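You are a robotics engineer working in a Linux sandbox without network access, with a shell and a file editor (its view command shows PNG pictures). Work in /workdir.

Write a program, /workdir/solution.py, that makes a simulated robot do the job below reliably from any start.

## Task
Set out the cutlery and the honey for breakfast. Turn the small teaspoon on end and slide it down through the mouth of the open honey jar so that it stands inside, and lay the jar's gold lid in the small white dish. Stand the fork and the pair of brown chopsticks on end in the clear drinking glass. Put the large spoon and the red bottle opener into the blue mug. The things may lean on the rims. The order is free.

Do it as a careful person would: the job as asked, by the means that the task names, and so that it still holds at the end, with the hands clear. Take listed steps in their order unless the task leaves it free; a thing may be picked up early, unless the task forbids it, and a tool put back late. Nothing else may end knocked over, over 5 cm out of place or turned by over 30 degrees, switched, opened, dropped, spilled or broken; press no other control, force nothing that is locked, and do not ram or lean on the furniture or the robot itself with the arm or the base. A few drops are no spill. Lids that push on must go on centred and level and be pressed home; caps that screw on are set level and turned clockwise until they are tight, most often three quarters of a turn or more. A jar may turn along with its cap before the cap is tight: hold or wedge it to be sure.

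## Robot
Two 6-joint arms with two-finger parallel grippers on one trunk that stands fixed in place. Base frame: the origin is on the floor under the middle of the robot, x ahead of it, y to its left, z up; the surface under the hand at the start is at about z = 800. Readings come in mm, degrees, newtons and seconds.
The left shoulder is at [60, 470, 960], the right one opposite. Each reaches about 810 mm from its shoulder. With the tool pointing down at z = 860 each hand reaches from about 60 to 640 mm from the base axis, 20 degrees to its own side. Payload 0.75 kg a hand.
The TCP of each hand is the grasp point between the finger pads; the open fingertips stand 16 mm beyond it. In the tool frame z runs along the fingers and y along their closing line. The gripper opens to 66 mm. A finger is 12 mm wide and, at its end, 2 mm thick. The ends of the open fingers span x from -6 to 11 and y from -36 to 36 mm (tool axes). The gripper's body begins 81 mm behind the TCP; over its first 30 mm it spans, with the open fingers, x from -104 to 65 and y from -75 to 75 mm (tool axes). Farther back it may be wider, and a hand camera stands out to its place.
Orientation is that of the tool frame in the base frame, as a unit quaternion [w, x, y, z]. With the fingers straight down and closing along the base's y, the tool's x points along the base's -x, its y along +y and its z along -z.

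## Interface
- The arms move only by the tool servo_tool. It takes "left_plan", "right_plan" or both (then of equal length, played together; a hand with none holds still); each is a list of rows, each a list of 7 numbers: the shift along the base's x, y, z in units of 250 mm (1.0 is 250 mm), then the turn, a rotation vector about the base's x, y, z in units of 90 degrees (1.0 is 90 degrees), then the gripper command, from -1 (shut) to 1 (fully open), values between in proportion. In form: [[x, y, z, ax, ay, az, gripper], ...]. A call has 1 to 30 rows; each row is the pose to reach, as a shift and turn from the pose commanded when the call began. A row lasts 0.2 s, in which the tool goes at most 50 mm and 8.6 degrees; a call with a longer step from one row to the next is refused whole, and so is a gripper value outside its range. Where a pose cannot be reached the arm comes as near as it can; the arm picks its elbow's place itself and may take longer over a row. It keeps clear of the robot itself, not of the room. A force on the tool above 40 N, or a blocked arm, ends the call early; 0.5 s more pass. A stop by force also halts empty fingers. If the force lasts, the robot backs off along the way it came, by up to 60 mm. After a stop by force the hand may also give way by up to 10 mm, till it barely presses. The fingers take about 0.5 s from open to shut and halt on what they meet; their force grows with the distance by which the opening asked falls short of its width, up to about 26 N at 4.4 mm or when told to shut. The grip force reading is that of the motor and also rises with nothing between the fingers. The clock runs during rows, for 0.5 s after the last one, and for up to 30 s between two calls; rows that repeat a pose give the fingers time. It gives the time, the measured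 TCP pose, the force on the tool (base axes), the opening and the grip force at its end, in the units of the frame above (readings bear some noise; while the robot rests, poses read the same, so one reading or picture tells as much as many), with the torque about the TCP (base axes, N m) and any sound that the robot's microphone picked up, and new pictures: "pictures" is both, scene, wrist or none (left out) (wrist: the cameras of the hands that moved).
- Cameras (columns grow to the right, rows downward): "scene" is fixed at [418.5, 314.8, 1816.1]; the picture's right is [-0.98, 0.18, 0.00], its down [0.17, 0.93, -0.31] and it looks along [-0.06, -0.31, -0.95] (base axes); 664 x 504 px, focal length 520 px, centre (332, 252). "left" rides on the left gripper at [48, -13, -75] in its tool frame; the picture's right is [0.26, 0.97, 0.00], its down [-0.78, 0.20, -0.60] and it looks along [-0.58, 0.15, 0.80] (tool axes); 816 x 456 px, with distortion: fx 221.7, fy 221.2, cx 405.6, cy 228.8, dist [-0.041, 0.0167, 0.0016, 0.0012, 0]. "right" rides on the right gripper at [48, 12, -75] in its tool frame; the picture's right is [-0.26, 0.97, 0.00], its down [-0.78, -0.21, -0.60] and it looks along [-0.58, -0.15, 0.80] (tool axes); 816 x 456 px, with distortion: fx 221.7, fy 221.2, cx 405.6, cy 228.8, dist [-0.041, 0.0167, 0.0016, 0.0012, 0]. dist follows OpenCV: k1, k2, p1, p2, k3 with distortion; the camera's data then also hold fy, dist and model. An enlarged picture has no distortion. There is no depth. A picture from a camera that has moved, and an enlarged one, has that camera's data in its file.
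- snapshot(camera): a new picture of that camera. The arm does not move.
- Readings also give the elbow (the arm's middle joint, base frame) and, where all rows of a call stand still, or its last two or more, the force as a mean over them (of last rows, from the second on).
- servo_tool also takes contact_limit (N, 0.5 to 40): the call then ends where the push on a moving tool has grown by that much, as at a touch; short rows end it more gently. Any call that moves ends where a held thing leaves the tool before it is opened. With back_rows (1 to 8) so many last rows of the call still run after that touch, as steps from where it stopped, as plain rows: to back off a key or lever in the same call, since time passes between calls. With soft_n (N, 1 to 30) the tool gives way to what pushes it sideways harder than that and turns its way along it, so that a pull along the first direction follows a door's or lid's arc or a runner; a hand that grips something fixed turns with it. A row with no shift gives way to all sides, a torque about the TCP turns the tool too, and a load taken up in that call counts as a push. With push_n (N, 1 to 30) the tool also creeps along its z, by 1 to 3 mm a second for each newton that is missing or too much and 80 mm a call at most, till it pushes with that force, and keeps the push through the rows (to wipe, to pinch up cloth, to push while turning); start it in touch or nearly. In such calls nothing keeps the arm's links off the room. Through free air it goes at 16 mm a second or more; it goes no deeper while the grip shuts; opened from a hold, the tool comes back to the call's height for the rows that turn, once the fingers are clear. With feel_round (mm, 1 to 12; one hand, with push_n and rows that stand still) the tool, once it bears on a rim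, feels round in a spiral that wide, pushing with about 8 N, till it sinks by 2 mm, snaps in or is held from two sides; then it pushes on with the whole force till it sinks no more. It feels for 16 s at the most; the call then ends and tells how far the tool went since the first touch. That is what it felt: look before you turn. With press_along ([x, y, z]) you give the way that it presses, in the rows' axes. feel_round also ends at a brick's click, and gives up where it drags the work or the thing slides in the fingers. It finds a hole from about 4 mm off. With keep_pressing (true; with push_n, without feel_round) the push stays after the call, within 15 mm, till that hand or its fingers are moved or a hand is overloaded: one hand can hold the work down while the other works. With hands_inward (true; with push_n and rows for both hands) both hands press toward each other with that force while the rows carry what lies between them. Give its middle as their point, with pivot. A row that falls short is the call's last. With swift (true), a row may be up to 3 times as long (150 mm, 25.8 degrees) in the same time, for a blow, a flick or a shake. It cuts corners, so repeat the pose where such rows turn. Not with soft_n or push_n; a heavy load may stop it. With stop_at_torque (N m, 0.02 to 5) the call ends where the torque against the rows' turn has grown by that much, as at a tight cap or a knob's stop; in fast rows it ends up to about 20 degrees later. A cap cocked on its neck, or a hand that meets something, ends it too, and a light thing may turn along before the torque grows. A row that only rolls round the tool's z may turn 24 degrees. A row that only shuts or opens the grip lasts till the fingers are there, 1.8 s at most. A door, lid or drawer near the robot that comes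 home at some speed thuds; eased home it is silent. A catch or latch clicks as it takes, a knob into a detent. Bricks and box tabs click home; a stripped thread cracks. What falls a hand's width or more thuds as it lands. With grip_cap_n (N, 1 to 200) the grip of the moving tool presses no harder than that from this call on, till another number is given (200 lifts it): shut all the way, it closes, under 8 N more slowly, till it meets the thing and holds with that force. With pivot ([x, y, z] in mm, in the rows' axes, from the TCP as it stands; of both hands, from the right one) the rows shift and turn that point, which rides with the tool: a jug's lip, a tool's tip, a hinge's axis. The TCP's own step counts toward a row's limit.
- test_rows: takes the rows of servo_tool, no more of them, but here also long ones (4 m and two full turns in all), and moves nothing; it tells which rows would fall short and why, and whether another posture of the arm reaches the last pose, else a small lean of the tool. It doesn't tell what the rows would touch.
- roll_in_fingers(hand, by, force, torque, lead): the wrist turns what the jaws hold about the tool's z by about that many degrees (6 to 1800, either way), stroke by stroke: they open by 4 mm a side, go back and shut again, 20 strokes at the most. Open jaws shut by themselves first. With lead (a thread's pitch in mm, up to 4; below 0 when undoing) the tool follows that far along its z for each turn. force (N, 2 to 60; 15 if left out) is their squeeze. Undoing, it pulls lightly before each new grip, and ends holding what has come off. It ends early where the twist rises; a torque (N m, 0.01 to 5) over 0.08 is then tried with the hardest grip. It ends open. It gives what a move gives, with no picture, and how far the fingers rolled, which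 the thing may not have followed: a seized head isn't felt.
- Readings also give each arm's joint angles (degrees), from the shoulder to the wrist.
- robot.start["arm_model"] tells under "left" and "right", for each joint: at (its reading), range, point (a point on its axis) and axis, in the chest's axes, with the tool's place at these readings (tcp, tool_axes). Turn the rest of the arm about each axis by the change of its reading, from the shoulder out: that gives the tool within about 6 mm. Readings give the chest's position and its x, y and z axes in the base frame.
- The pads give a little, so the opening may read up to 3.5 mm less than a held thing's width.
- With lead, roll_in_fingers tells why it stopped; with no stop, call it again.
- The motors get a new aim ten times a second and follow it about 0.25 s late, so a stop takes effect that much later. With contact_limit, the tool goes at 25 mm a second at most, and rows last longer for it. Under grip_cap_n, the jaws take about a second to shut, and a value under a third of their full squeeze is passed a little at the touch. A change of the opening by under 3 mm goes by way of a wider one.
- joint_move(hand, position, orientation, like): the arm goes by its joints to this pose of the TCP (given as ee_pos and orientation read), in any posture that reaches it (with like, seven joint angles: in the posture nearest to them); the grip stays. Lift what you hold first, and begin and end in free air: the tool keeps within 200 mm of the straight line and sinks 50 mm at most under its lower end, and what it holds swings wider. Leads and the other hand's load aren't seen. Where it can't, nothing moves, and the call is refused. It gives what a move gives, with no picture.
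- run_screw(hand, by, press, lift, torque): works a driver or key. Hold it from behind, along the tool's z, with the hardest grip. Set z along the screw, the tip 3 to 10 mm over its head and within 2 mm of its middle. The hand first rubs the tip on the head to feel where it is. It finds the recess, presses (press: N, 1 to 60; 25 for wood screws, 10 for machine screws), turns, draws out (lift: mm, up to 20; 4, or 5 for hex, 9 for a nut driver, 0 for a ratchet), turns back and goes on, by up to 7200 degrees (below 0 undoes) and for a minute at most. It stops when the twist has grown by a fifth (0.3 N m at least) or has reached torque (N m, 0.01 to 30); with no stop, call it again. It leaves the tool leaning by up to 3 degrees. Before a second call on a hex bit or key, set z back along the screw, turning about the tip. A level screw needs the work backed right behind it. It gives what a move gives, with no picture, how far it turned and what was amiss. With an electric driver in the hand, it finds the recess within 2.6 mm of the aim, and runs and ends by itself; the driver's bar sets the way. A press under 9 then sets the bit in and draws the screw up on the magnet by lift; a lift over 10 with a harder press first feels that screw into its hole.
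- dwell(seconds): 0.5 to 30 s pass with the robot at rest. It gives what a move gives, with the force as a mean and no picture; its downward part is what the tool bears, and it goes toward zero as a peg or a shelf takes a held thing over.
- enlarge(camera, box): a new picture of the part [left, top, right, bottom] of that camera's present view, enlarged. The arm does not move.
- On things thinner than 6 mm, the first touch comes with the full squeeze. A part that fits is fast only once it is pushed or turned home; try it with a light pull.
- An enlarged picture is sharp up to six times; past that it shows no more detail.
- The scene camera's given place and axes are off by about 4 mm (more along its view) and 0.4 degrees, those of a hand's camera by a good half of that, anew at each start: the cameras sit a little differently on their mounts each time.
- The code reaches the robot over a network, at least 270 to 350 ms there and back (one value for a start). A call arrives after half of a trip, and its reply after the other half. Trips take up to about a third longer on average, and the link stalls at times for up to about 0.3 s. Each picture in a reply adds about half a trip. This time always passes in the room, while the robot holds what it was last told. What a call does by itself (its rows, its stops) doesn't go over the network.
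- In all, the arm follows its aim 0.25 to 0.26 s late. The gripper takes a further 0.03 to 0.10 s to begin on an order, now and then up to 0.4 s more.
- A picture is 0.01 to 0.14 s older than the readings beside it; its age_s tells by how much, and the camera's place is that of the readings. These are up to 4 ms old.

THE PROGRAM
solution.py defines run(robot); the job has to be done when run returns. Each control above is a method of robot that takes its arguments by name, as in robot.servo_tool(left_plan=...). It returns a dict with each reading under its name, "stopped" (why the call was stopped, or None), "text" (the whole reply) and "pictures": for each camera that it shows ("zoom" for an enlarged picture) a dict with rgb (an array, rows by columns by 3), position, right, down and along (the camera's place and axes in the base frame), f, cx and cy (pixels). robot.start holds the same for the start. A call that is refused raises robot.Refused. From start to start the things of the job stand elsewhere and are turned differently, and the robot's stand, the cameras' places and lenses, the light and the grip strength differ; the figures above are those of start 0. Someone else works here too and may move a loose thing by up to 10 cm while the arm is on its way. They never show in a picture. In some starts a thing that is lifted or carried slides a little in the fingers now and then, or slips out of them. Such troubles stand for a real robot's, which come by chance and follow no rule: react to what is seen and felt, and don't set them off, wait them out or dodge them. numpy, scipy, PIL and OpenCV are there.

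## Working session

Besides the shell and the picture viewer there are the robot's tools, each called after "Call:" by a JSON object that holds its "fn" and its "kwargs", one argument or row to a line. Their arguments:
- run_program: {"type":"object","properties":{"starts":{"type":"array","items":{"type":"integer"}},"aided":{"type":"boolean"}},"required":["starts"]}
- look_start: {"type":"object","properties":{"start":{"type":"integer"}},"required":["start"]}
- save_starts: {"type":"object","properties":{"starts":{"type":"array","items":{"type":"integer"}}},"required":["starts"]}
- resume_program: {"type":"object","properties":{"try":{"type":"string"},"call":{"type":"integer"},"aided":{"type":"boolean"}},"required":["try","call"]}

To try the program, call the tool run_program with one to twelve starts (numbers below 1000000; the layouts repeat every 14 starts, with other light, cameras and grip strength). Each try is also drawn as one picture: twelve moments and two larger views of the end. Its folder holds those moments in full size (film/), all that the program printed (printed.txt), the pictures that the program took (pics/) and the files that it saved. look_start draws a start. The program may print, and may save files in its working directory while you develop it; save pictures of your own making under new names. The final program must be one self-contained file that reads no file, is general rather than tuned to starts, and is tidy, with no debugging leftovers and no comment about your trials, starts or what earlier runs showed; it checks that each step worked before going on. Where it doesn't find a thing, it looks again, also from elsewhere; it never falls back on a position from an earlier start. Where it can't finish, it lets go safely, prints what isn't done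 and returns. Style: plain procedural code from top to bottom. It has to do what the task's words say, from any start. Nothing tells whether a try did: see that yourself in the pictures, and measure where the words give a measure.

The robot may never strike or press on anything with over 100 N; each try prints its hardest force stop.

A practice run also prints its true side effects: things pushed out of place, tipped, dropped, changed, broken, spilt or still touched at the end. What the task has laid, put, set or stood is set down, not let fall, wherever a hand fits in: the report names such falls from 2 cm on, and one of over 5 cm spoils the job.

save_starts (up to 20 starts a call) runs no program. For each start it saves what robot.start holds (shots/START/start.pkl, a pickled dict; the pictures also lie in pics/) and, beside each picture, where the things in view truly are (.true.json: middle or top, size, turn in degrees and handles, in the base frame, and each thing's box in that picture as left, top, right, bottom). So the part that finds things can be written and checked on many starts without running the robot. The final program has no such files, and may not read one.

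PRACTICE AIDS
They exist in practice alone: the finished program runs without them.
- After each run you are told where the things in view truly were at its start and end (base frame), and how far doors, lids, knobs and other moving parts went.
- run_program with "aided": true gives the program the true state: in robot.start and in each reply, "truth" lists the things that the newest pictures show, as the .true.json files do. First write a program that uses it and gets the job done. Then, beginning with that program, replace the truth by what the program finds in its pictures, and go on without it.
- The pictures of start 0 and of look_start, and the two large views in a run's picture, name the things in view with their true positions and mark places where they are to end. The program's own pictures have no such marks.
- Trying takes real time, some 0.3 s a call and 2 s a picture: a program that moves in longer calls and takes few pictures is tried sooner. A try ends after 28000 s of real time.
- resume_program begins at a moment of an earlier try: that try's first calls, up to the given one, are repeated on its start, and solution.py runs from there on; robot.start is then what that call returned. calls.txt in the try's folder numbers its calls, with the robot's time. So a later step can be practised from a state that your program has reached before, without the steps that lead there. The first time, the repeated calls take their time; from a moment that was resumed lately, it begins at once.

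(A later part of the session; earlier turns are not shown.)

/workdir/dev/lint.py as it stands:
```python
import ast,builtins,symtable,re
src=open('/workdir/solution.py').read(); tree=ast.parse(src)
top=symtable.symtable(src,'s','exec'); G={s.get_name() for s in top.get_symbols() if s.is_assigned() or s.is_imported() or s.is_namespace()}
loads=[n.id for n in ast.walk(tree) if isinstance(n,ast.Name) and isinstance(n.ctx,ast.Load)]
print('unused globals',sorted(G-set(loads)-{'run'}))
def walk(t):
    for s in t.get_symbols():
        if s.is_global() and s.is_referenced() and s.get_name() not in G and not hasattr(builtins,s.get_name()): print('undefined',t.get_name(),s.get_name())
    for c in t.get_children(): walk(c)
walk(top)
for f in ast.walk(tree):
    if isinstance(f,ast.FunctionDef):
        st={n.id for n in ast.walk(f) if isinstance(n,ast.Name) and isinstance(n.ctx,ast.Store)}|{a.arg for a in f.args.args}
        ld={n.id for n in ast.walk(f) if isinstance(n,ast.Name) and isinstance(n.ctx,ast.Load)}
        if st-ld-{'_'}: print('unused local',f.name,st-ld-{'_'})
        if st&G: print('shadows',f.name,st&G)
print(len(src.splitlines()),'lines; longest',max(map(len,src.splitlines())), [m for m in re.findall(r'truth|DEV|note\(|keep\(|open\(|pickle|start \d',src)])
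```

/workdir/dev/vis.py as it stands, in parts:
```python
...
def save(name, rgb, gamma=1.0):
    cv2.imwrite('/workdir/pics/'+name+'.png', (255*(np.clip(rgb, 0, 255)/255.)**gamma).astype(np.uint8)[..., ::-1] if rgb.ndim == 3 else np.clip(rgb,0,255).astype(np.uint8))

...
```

```bash
cd /workdir && cmp solution.py old/final_020.py && echo same && ls runs | tail -15 && python3 -c "
from PIL import Image
im=Image.open('runs/020_start107/film.png'); print(im.size)" && for s in 107 108 109 110 111 112 113 114 115 116; do echo == $s; tail -5 runs/020_start$s/printed.txt; done
```

```text
same
019_start89
019_start90
019_start91
019_start92
019_start94
020_start107
020_start108
020_start109
020_start110
020_start111
020_start112
020_start113
020_start114
020_start115
020_start116
(1280, 1000)
== 107
Done: everything is in its place.
== 108
Done: everything is in its place.
== 109
Done: everything is in its place.
== 110
Done: everything is in its place.
== 111
Done: everything is in its place.
== 112
Done: everything is in its place.
== 113
Done: everything is in its place.
== 114
Done: everything is in its place.
== 115
Done: everything is in its place.
== 116
Done: everything is in its place.
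```

View /workdir/runs/020_start107/film.png

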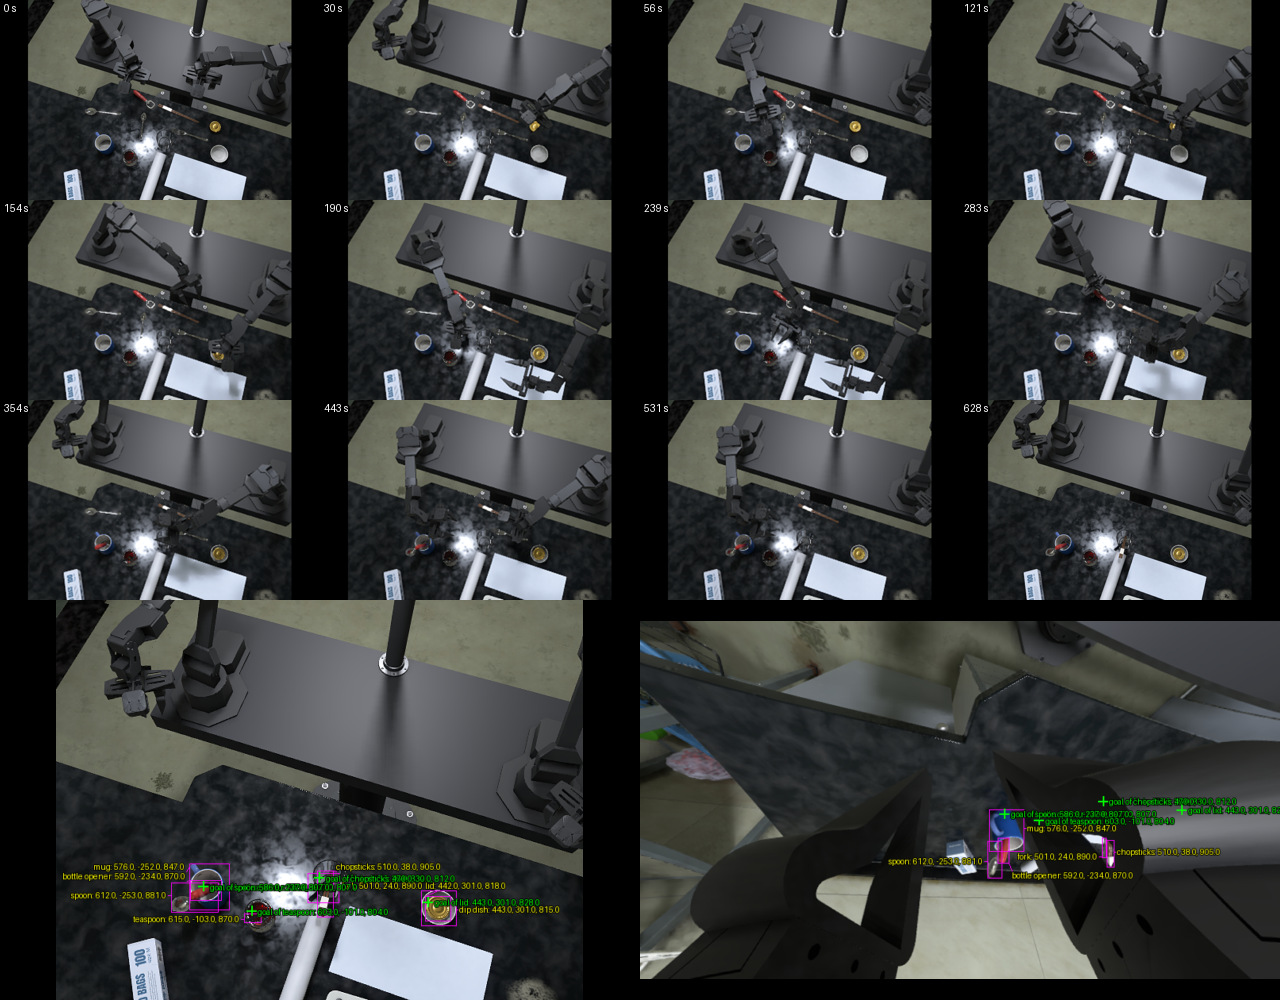

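```bash
cd /workdir && mkdir -p /tmp/ends && python3 -c "
from PIL import Image, ImageDraw
starts=list(range(108,117))
for k in range(3):
    out=Image.new('RGB',(1500,3*500))
    for i,s in enumerate(starts[3*k:3*k+3]):
        im=Image.open(f'runs/020_start{s}/film.png').convert('RGB')
        a=im.crop((988,400,1252,600)).resize((660,500),Image.LANCZOS)
        b=im.crop((0,600,640,1000)).resize((800,500),Image.LANCZOS)
        out.paste(a,(0,500*i)); out.paste(b,(680,500*i))
        ImageDraw.Draw(out).text((5,500*i+5),str(s),fill=(255,255,0))
    out.save(f'/tmp/ends/ends_{k}.png')
"
```

```text
(no output)
```

View /tmp/ends/ends_0.png

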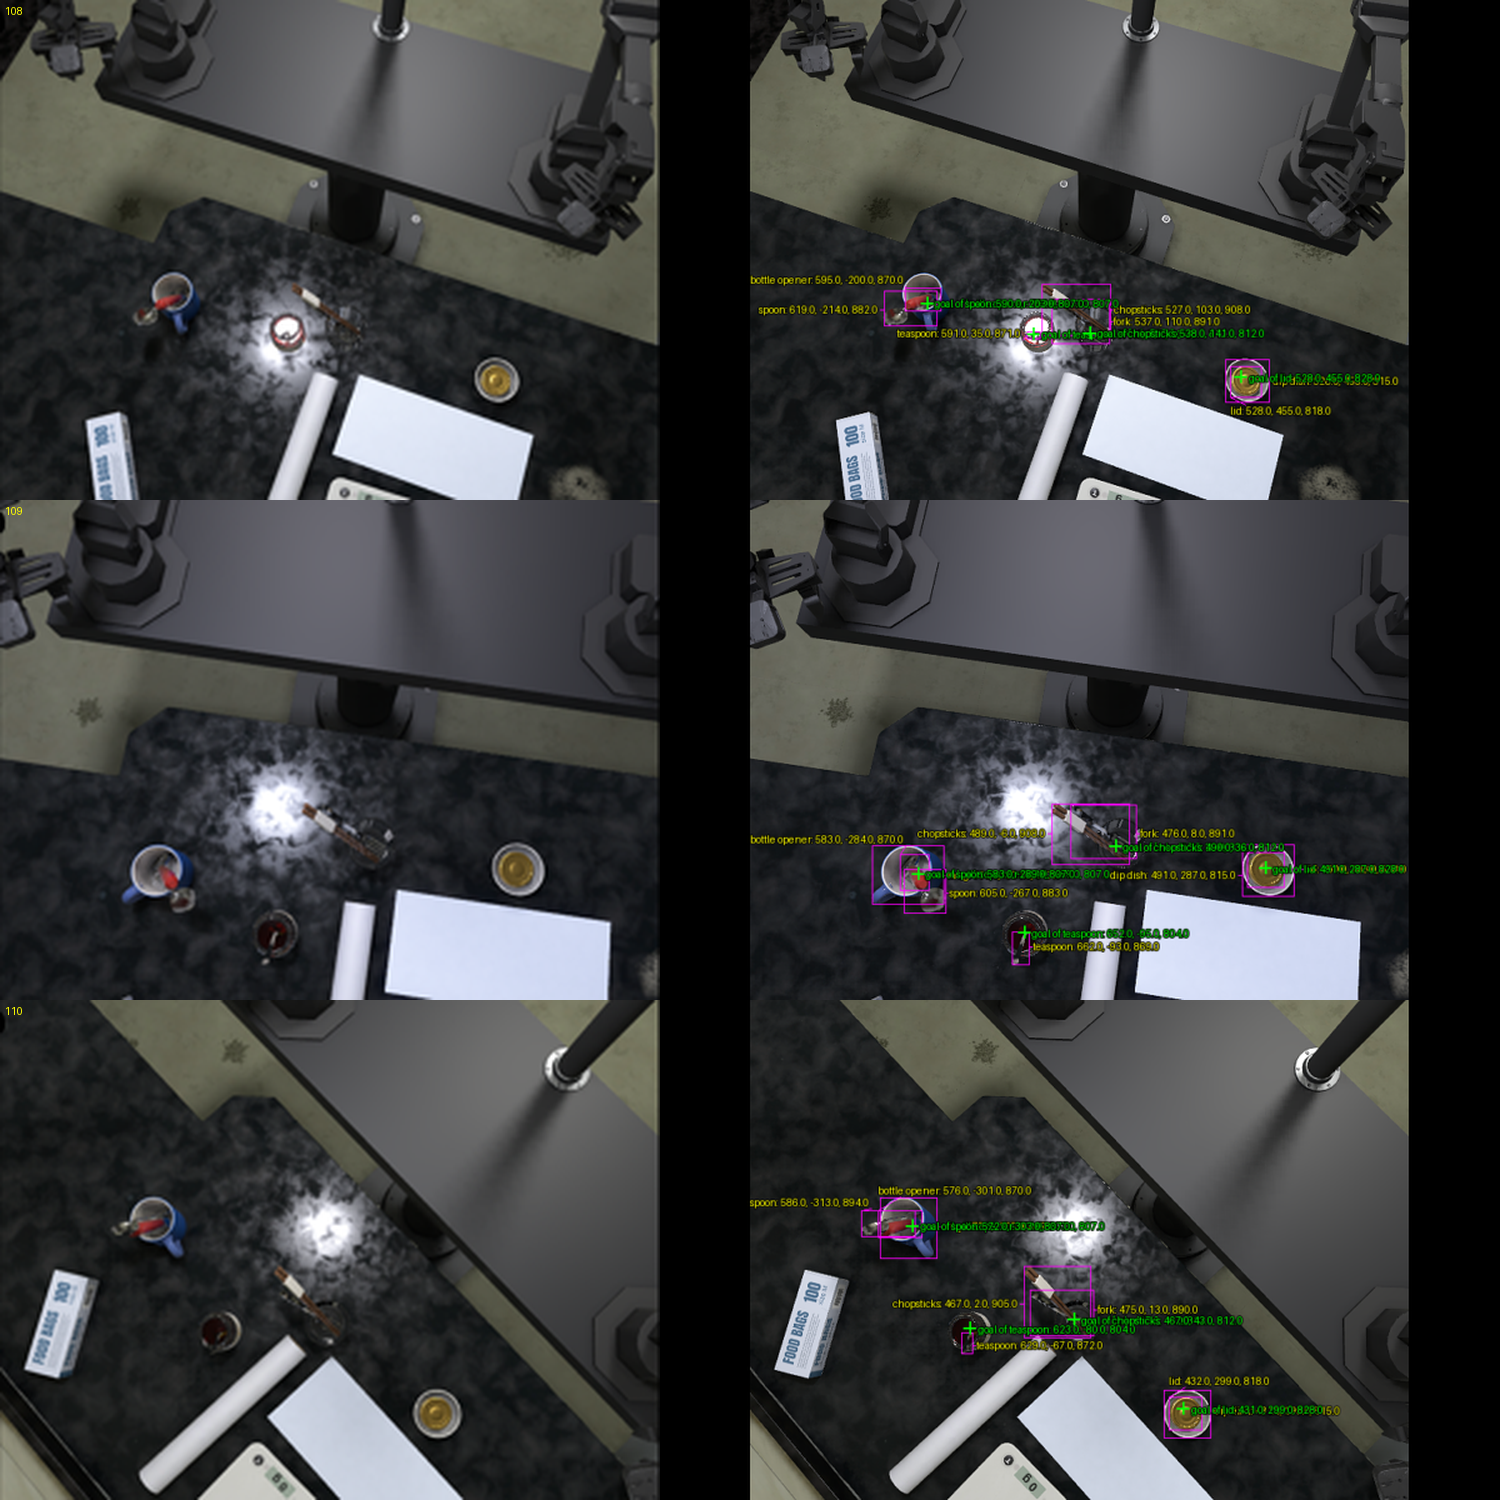

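View /tmp/ends/ends_1.png

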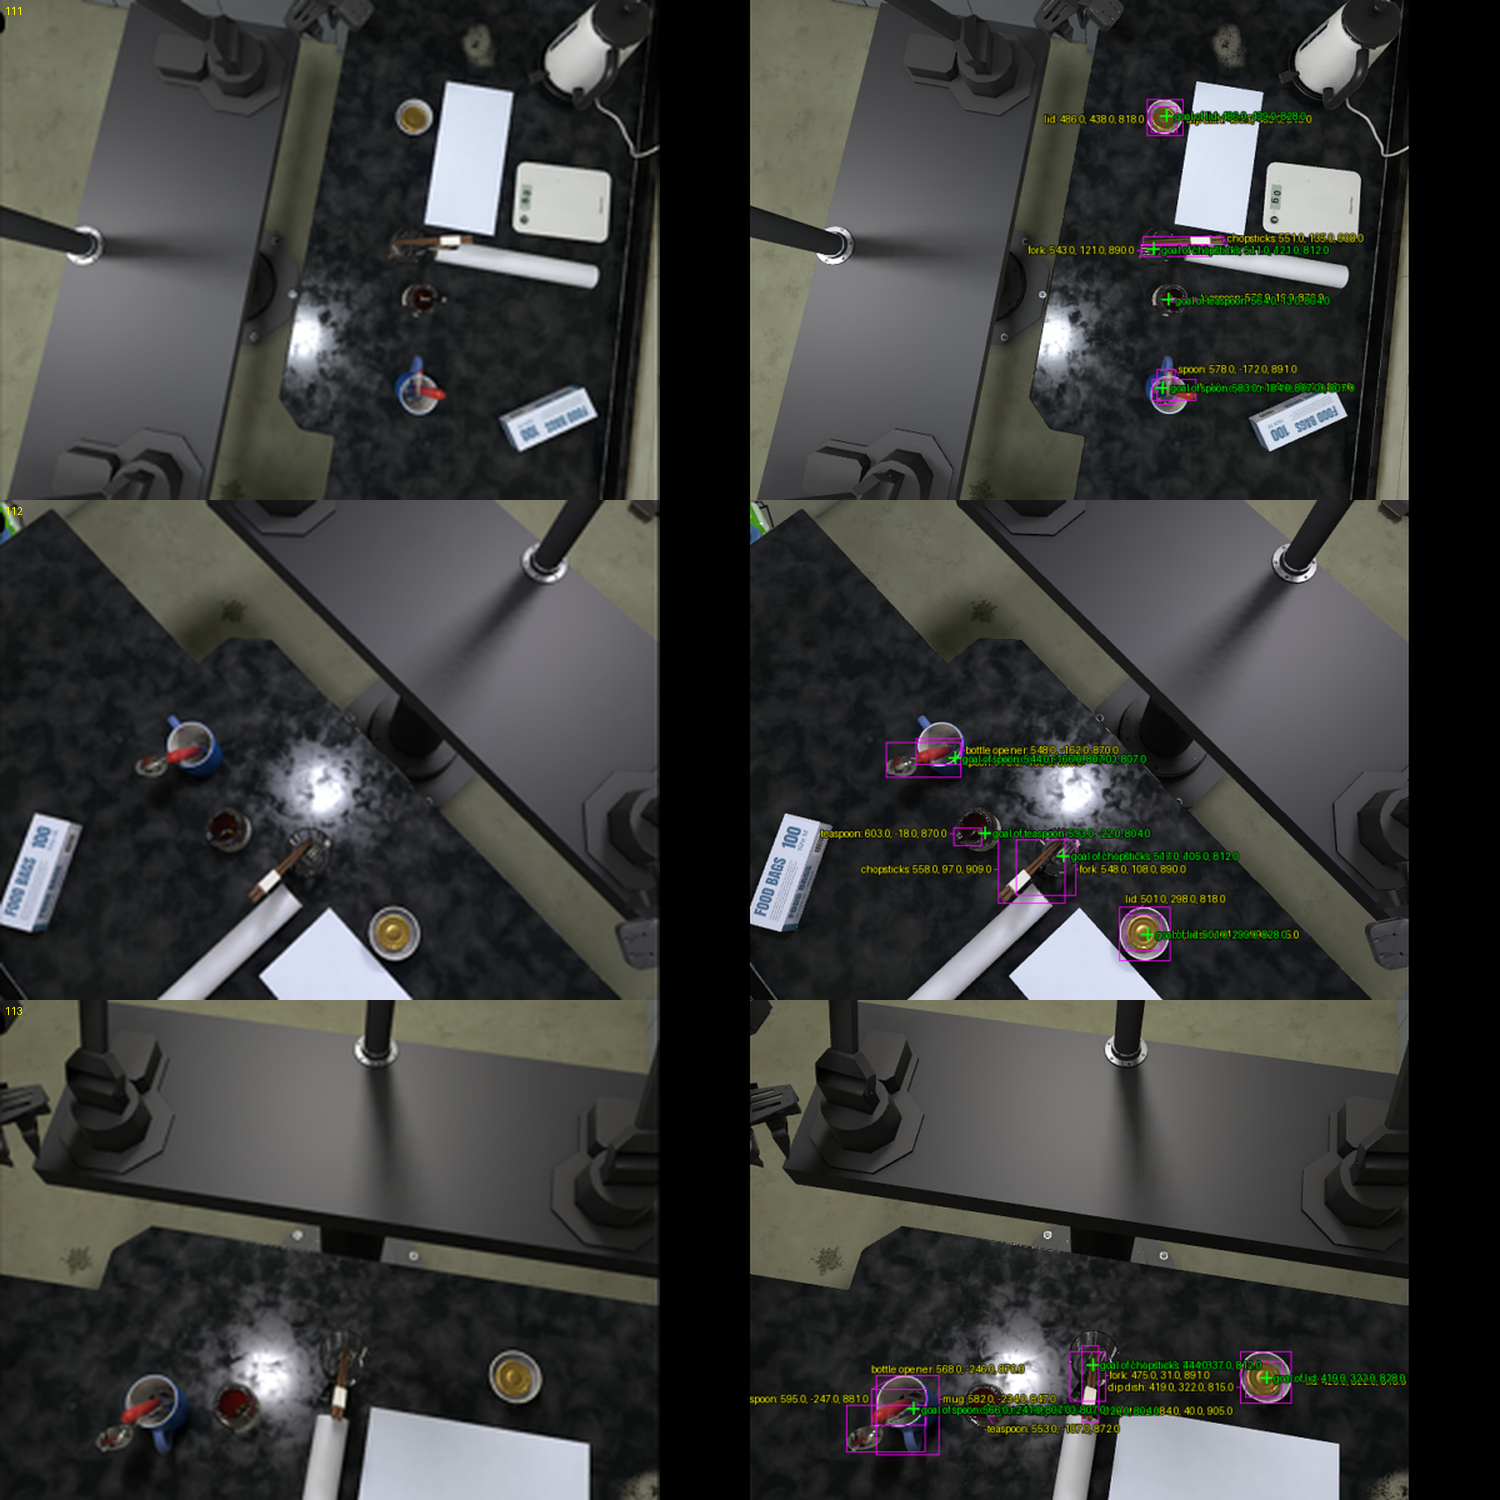

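View /tmp/ends/ends_2.png

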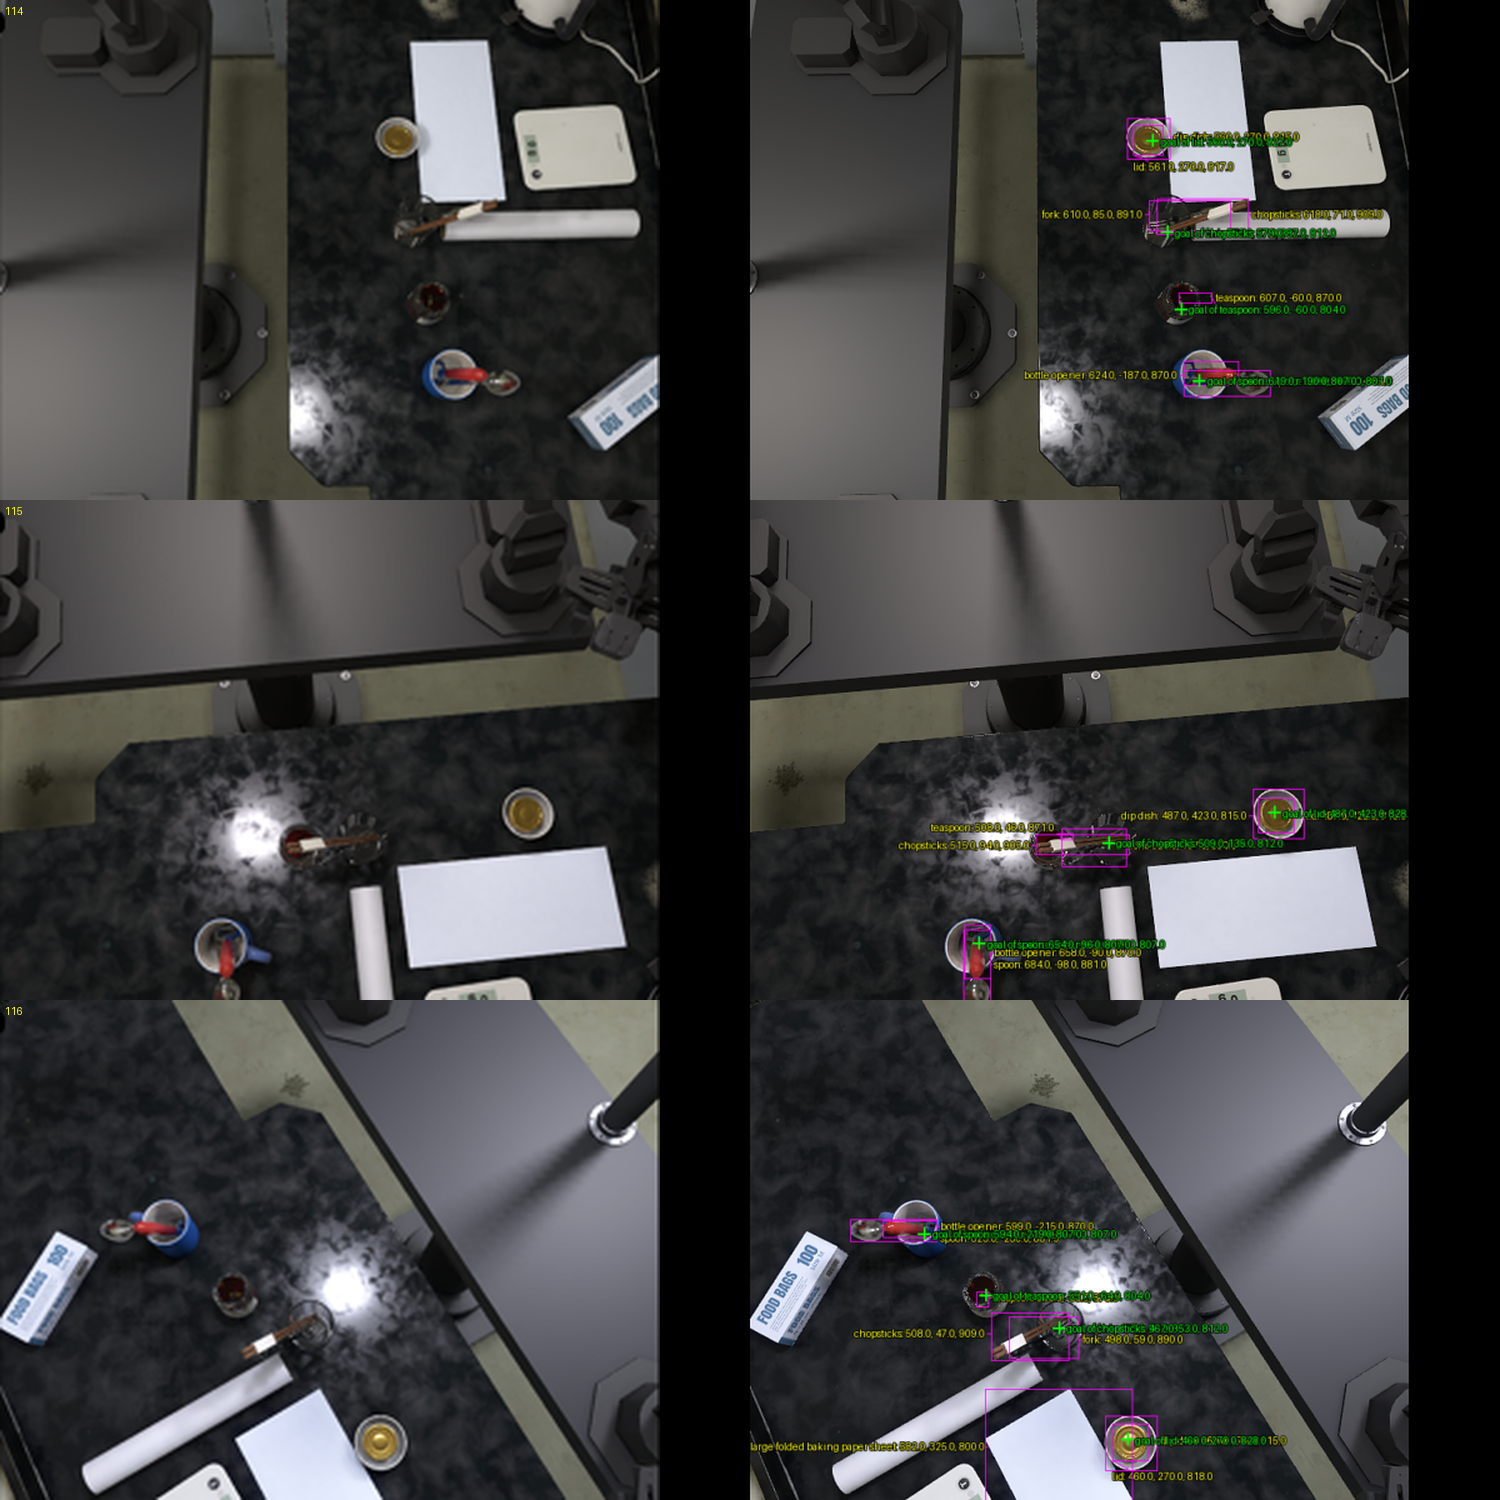

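```bash
cd /workdir && for s in 107 111 116; do cmp solution.py runs/020_start$s/solution.py && echo "same as run $s"; done; python3 dev/lint.py; python3 -m py_compile solution.py && echo compiles; wc -l solution.py; echo '--- imports'; grep -nE '^(import|from) ' solution.py; echo '--- suspicious'; grep -nE 'open\(|imwrite|\.save\(|pickle|truth|np\.load|DEBUG|TODO|trial|start [0-9]+|^class ' solution.py; echo '--- prints'; grep -n 'print(' solution.py; echo '--- head'; sed -n 1,30p solution.py; echo '--- tail'; tail -70 solution.py
```

```text
same as run 107
same as run 111
same as run 116
unused globals []
shadows nudge {'x'}
shadows read_pose {'x', 'y'}
shadows project {'x', 'y'}
shadows shows {'y'}
shadows plane {'x', 'y'}
shadows fit_errors {'x'}
shadows sections {'x'}
shadows spine {'x'}
shadows skin {'x', 'y'}
shadows outline {'x'}
shadows telltale {'x', 'y'}
shadows candidates {'x', 'y'}
shadows thing_balls {'x'}
shadows clearance {'x', 'y'}
shadows breadth {'x'}
shadows grip_point {'x'}
shadows tip_height {'x'}
shadows holds_on {'x'}
shadows ends {'x'}
shadows scene_tiles {'x', 'y'}
shadows lookouts {'x', 'y'}
shadows locate {'x', 'y'}
shadows get_ready {'x', 'y'}
shadows misses {'x'}
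1727 lines; longest 146 []
compiles
1727 solution.py
--- imports
5:import cv2
6:import numpy as np
7:from numpy.linalg import inv, norm
8:from scipy.spatial import ConvexHull
9:from scipy.spatial.distance import cdist
10:from scipy.spatial.transform import Rotation
--- suspicious
--- prints
1721:        print(f"The robot refused a call: {refusal}")
1723:        print(f"Not done: {name} into the {GOALS[name]}.")
1725:        print(f"Not confirmed: the {name} was let go in the {GOALS[name]}, but cannot be made out there.")
1727:        print("Done: everything is in its place.")
--- head
"""Set out the cutlery and the honey for breakfast.

Lengths are in mm and angles in degrees. A pose is a 4 x 4 matrix; most helpers also take stacks of them.
"""
import cv2
import numpy as np
from numpy.linalg import inv, norm
from scipy.spatial import ConvexHull
from scipy.spatial.distance import cdist
from scipy.spatial.transform import Rotation

TABLE = 800.0
UP = np.array([0.0, 0.0, 1.0])
HANDS = ("left", "right")
OTHER = {"left": "right", "right": "left"}
SIDE = {"left": -1.0, "right": 1.0}

# What the program has learnt so far: the last readings, the calibration, the things' poses.
state = {}
random = np.random.default_rng(0)


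# ---------------------------------------------------------------- geometry

def unit(v):
    return np.asarray(v, float) / (norm(v, axis=-1, keepdims=True) + 1e-9)


def heading(degrees):
    a = np.radians(degrees)
--- tail
    state["lenses"] = {camera: view_of(picture, camera) for camera, picture in robot.start["pictures"].items()}
    for hand in HANDS:
        q = inverse(hand, parking(hand))
        x, y, z, w = Rotation.from_matrix(axes(parking(hand))).as_quat()
        state["reply"] = robot.joint_move(hand=hand, position=place(parking(hand)).tolist(), orientation=[w, x, y, z],
                                          like=np.insert(q, 2, 0).tolist())
        state["arms"][hand] = {"aim": q, "slack": np.zeros(6), "gap": FULL_OPENING}
    for _ in range(2):
        tiles, views = scene_tiles(robot, True), list(lookouts(robot))
        good = calibrate(tiles, views)
        if min(good.values()) >= 3:
            return tiles, views
    return None, None


def to_do():
    return [name for name in GOALS if name not in state["done"]]


def needed():
    """The things that still have to be handled and their vessels, in the order in which they are sought."""
    return [name for name in CONVINCING if any(name in (piece, GOALS[piece]) for piece in to_do())]


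def take_stock(robot):
    """Calibrate and find the things for the first time; False if either fails altogether."""
    tiles, views = get_ready(robot)
    if not tiles:
        return False
    sources = [tiles] + [[view] for view in views]
    survey(robot, [name for name in needed() if all(locate(robot, [name], top_view(source), tiles + views, 1.3) for source in sources)])
    learn_background(tiles)
    spots = [spot[:2] for name, pose in state["things"].items() for spot in around(name, pose, 0)]
    if spots:
        state["stretch"] = ConvexHull(spots).equations
    return bool(spots)


def lay_the_table(robot):
    things, tries = state["things"], state["tries"]
    while any(tries[name] < TRIES for name in to_do()):
        name = min(to_do(), key=lambda name: tries[name] // IN_A_ROW)
        if name in things and GOALS[name] in things:
            tries[name] += 1
            serve(robot, name)
            survey(robot, [other for other in needed() if other in things or other in FLOOR])
        elif survey(robot, [GOALS[name], name]):
            tries[name] += IN_A_ROW
        if not to_do():
            for name, pose in strays(robot, state["done"]).items():
                things[name] = pose
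                state["done"].remove(name)
                state["unseen"].discard(name)


def run(robot):
    state.clear()
    state.update(reply=robot.start, errors={name: np.zeros(6) for name in EXPECTED_ERRORS}, arms={},
                 things={}, done=[], unseen=set(), handled={}, tries=dict.fromkeys(GOALS, 0))
    try:
        if take_stock(robot):
            lay_the_table(robot)
    except robot.Refused as refusal:
        print(f"The robot refused a call: {refusal}")
    for name in to_do():
        print(f"Not done: {name} into the {GOALS[name]}.")
    for name in state["unseen"]:
        print(f"Not confirmed: the {name} was let go in the {GOALS[name]}, but cannot be made out there.")
    if not to_do() and not state["unseen"]:
        print("Done: everything is in its place.")
```

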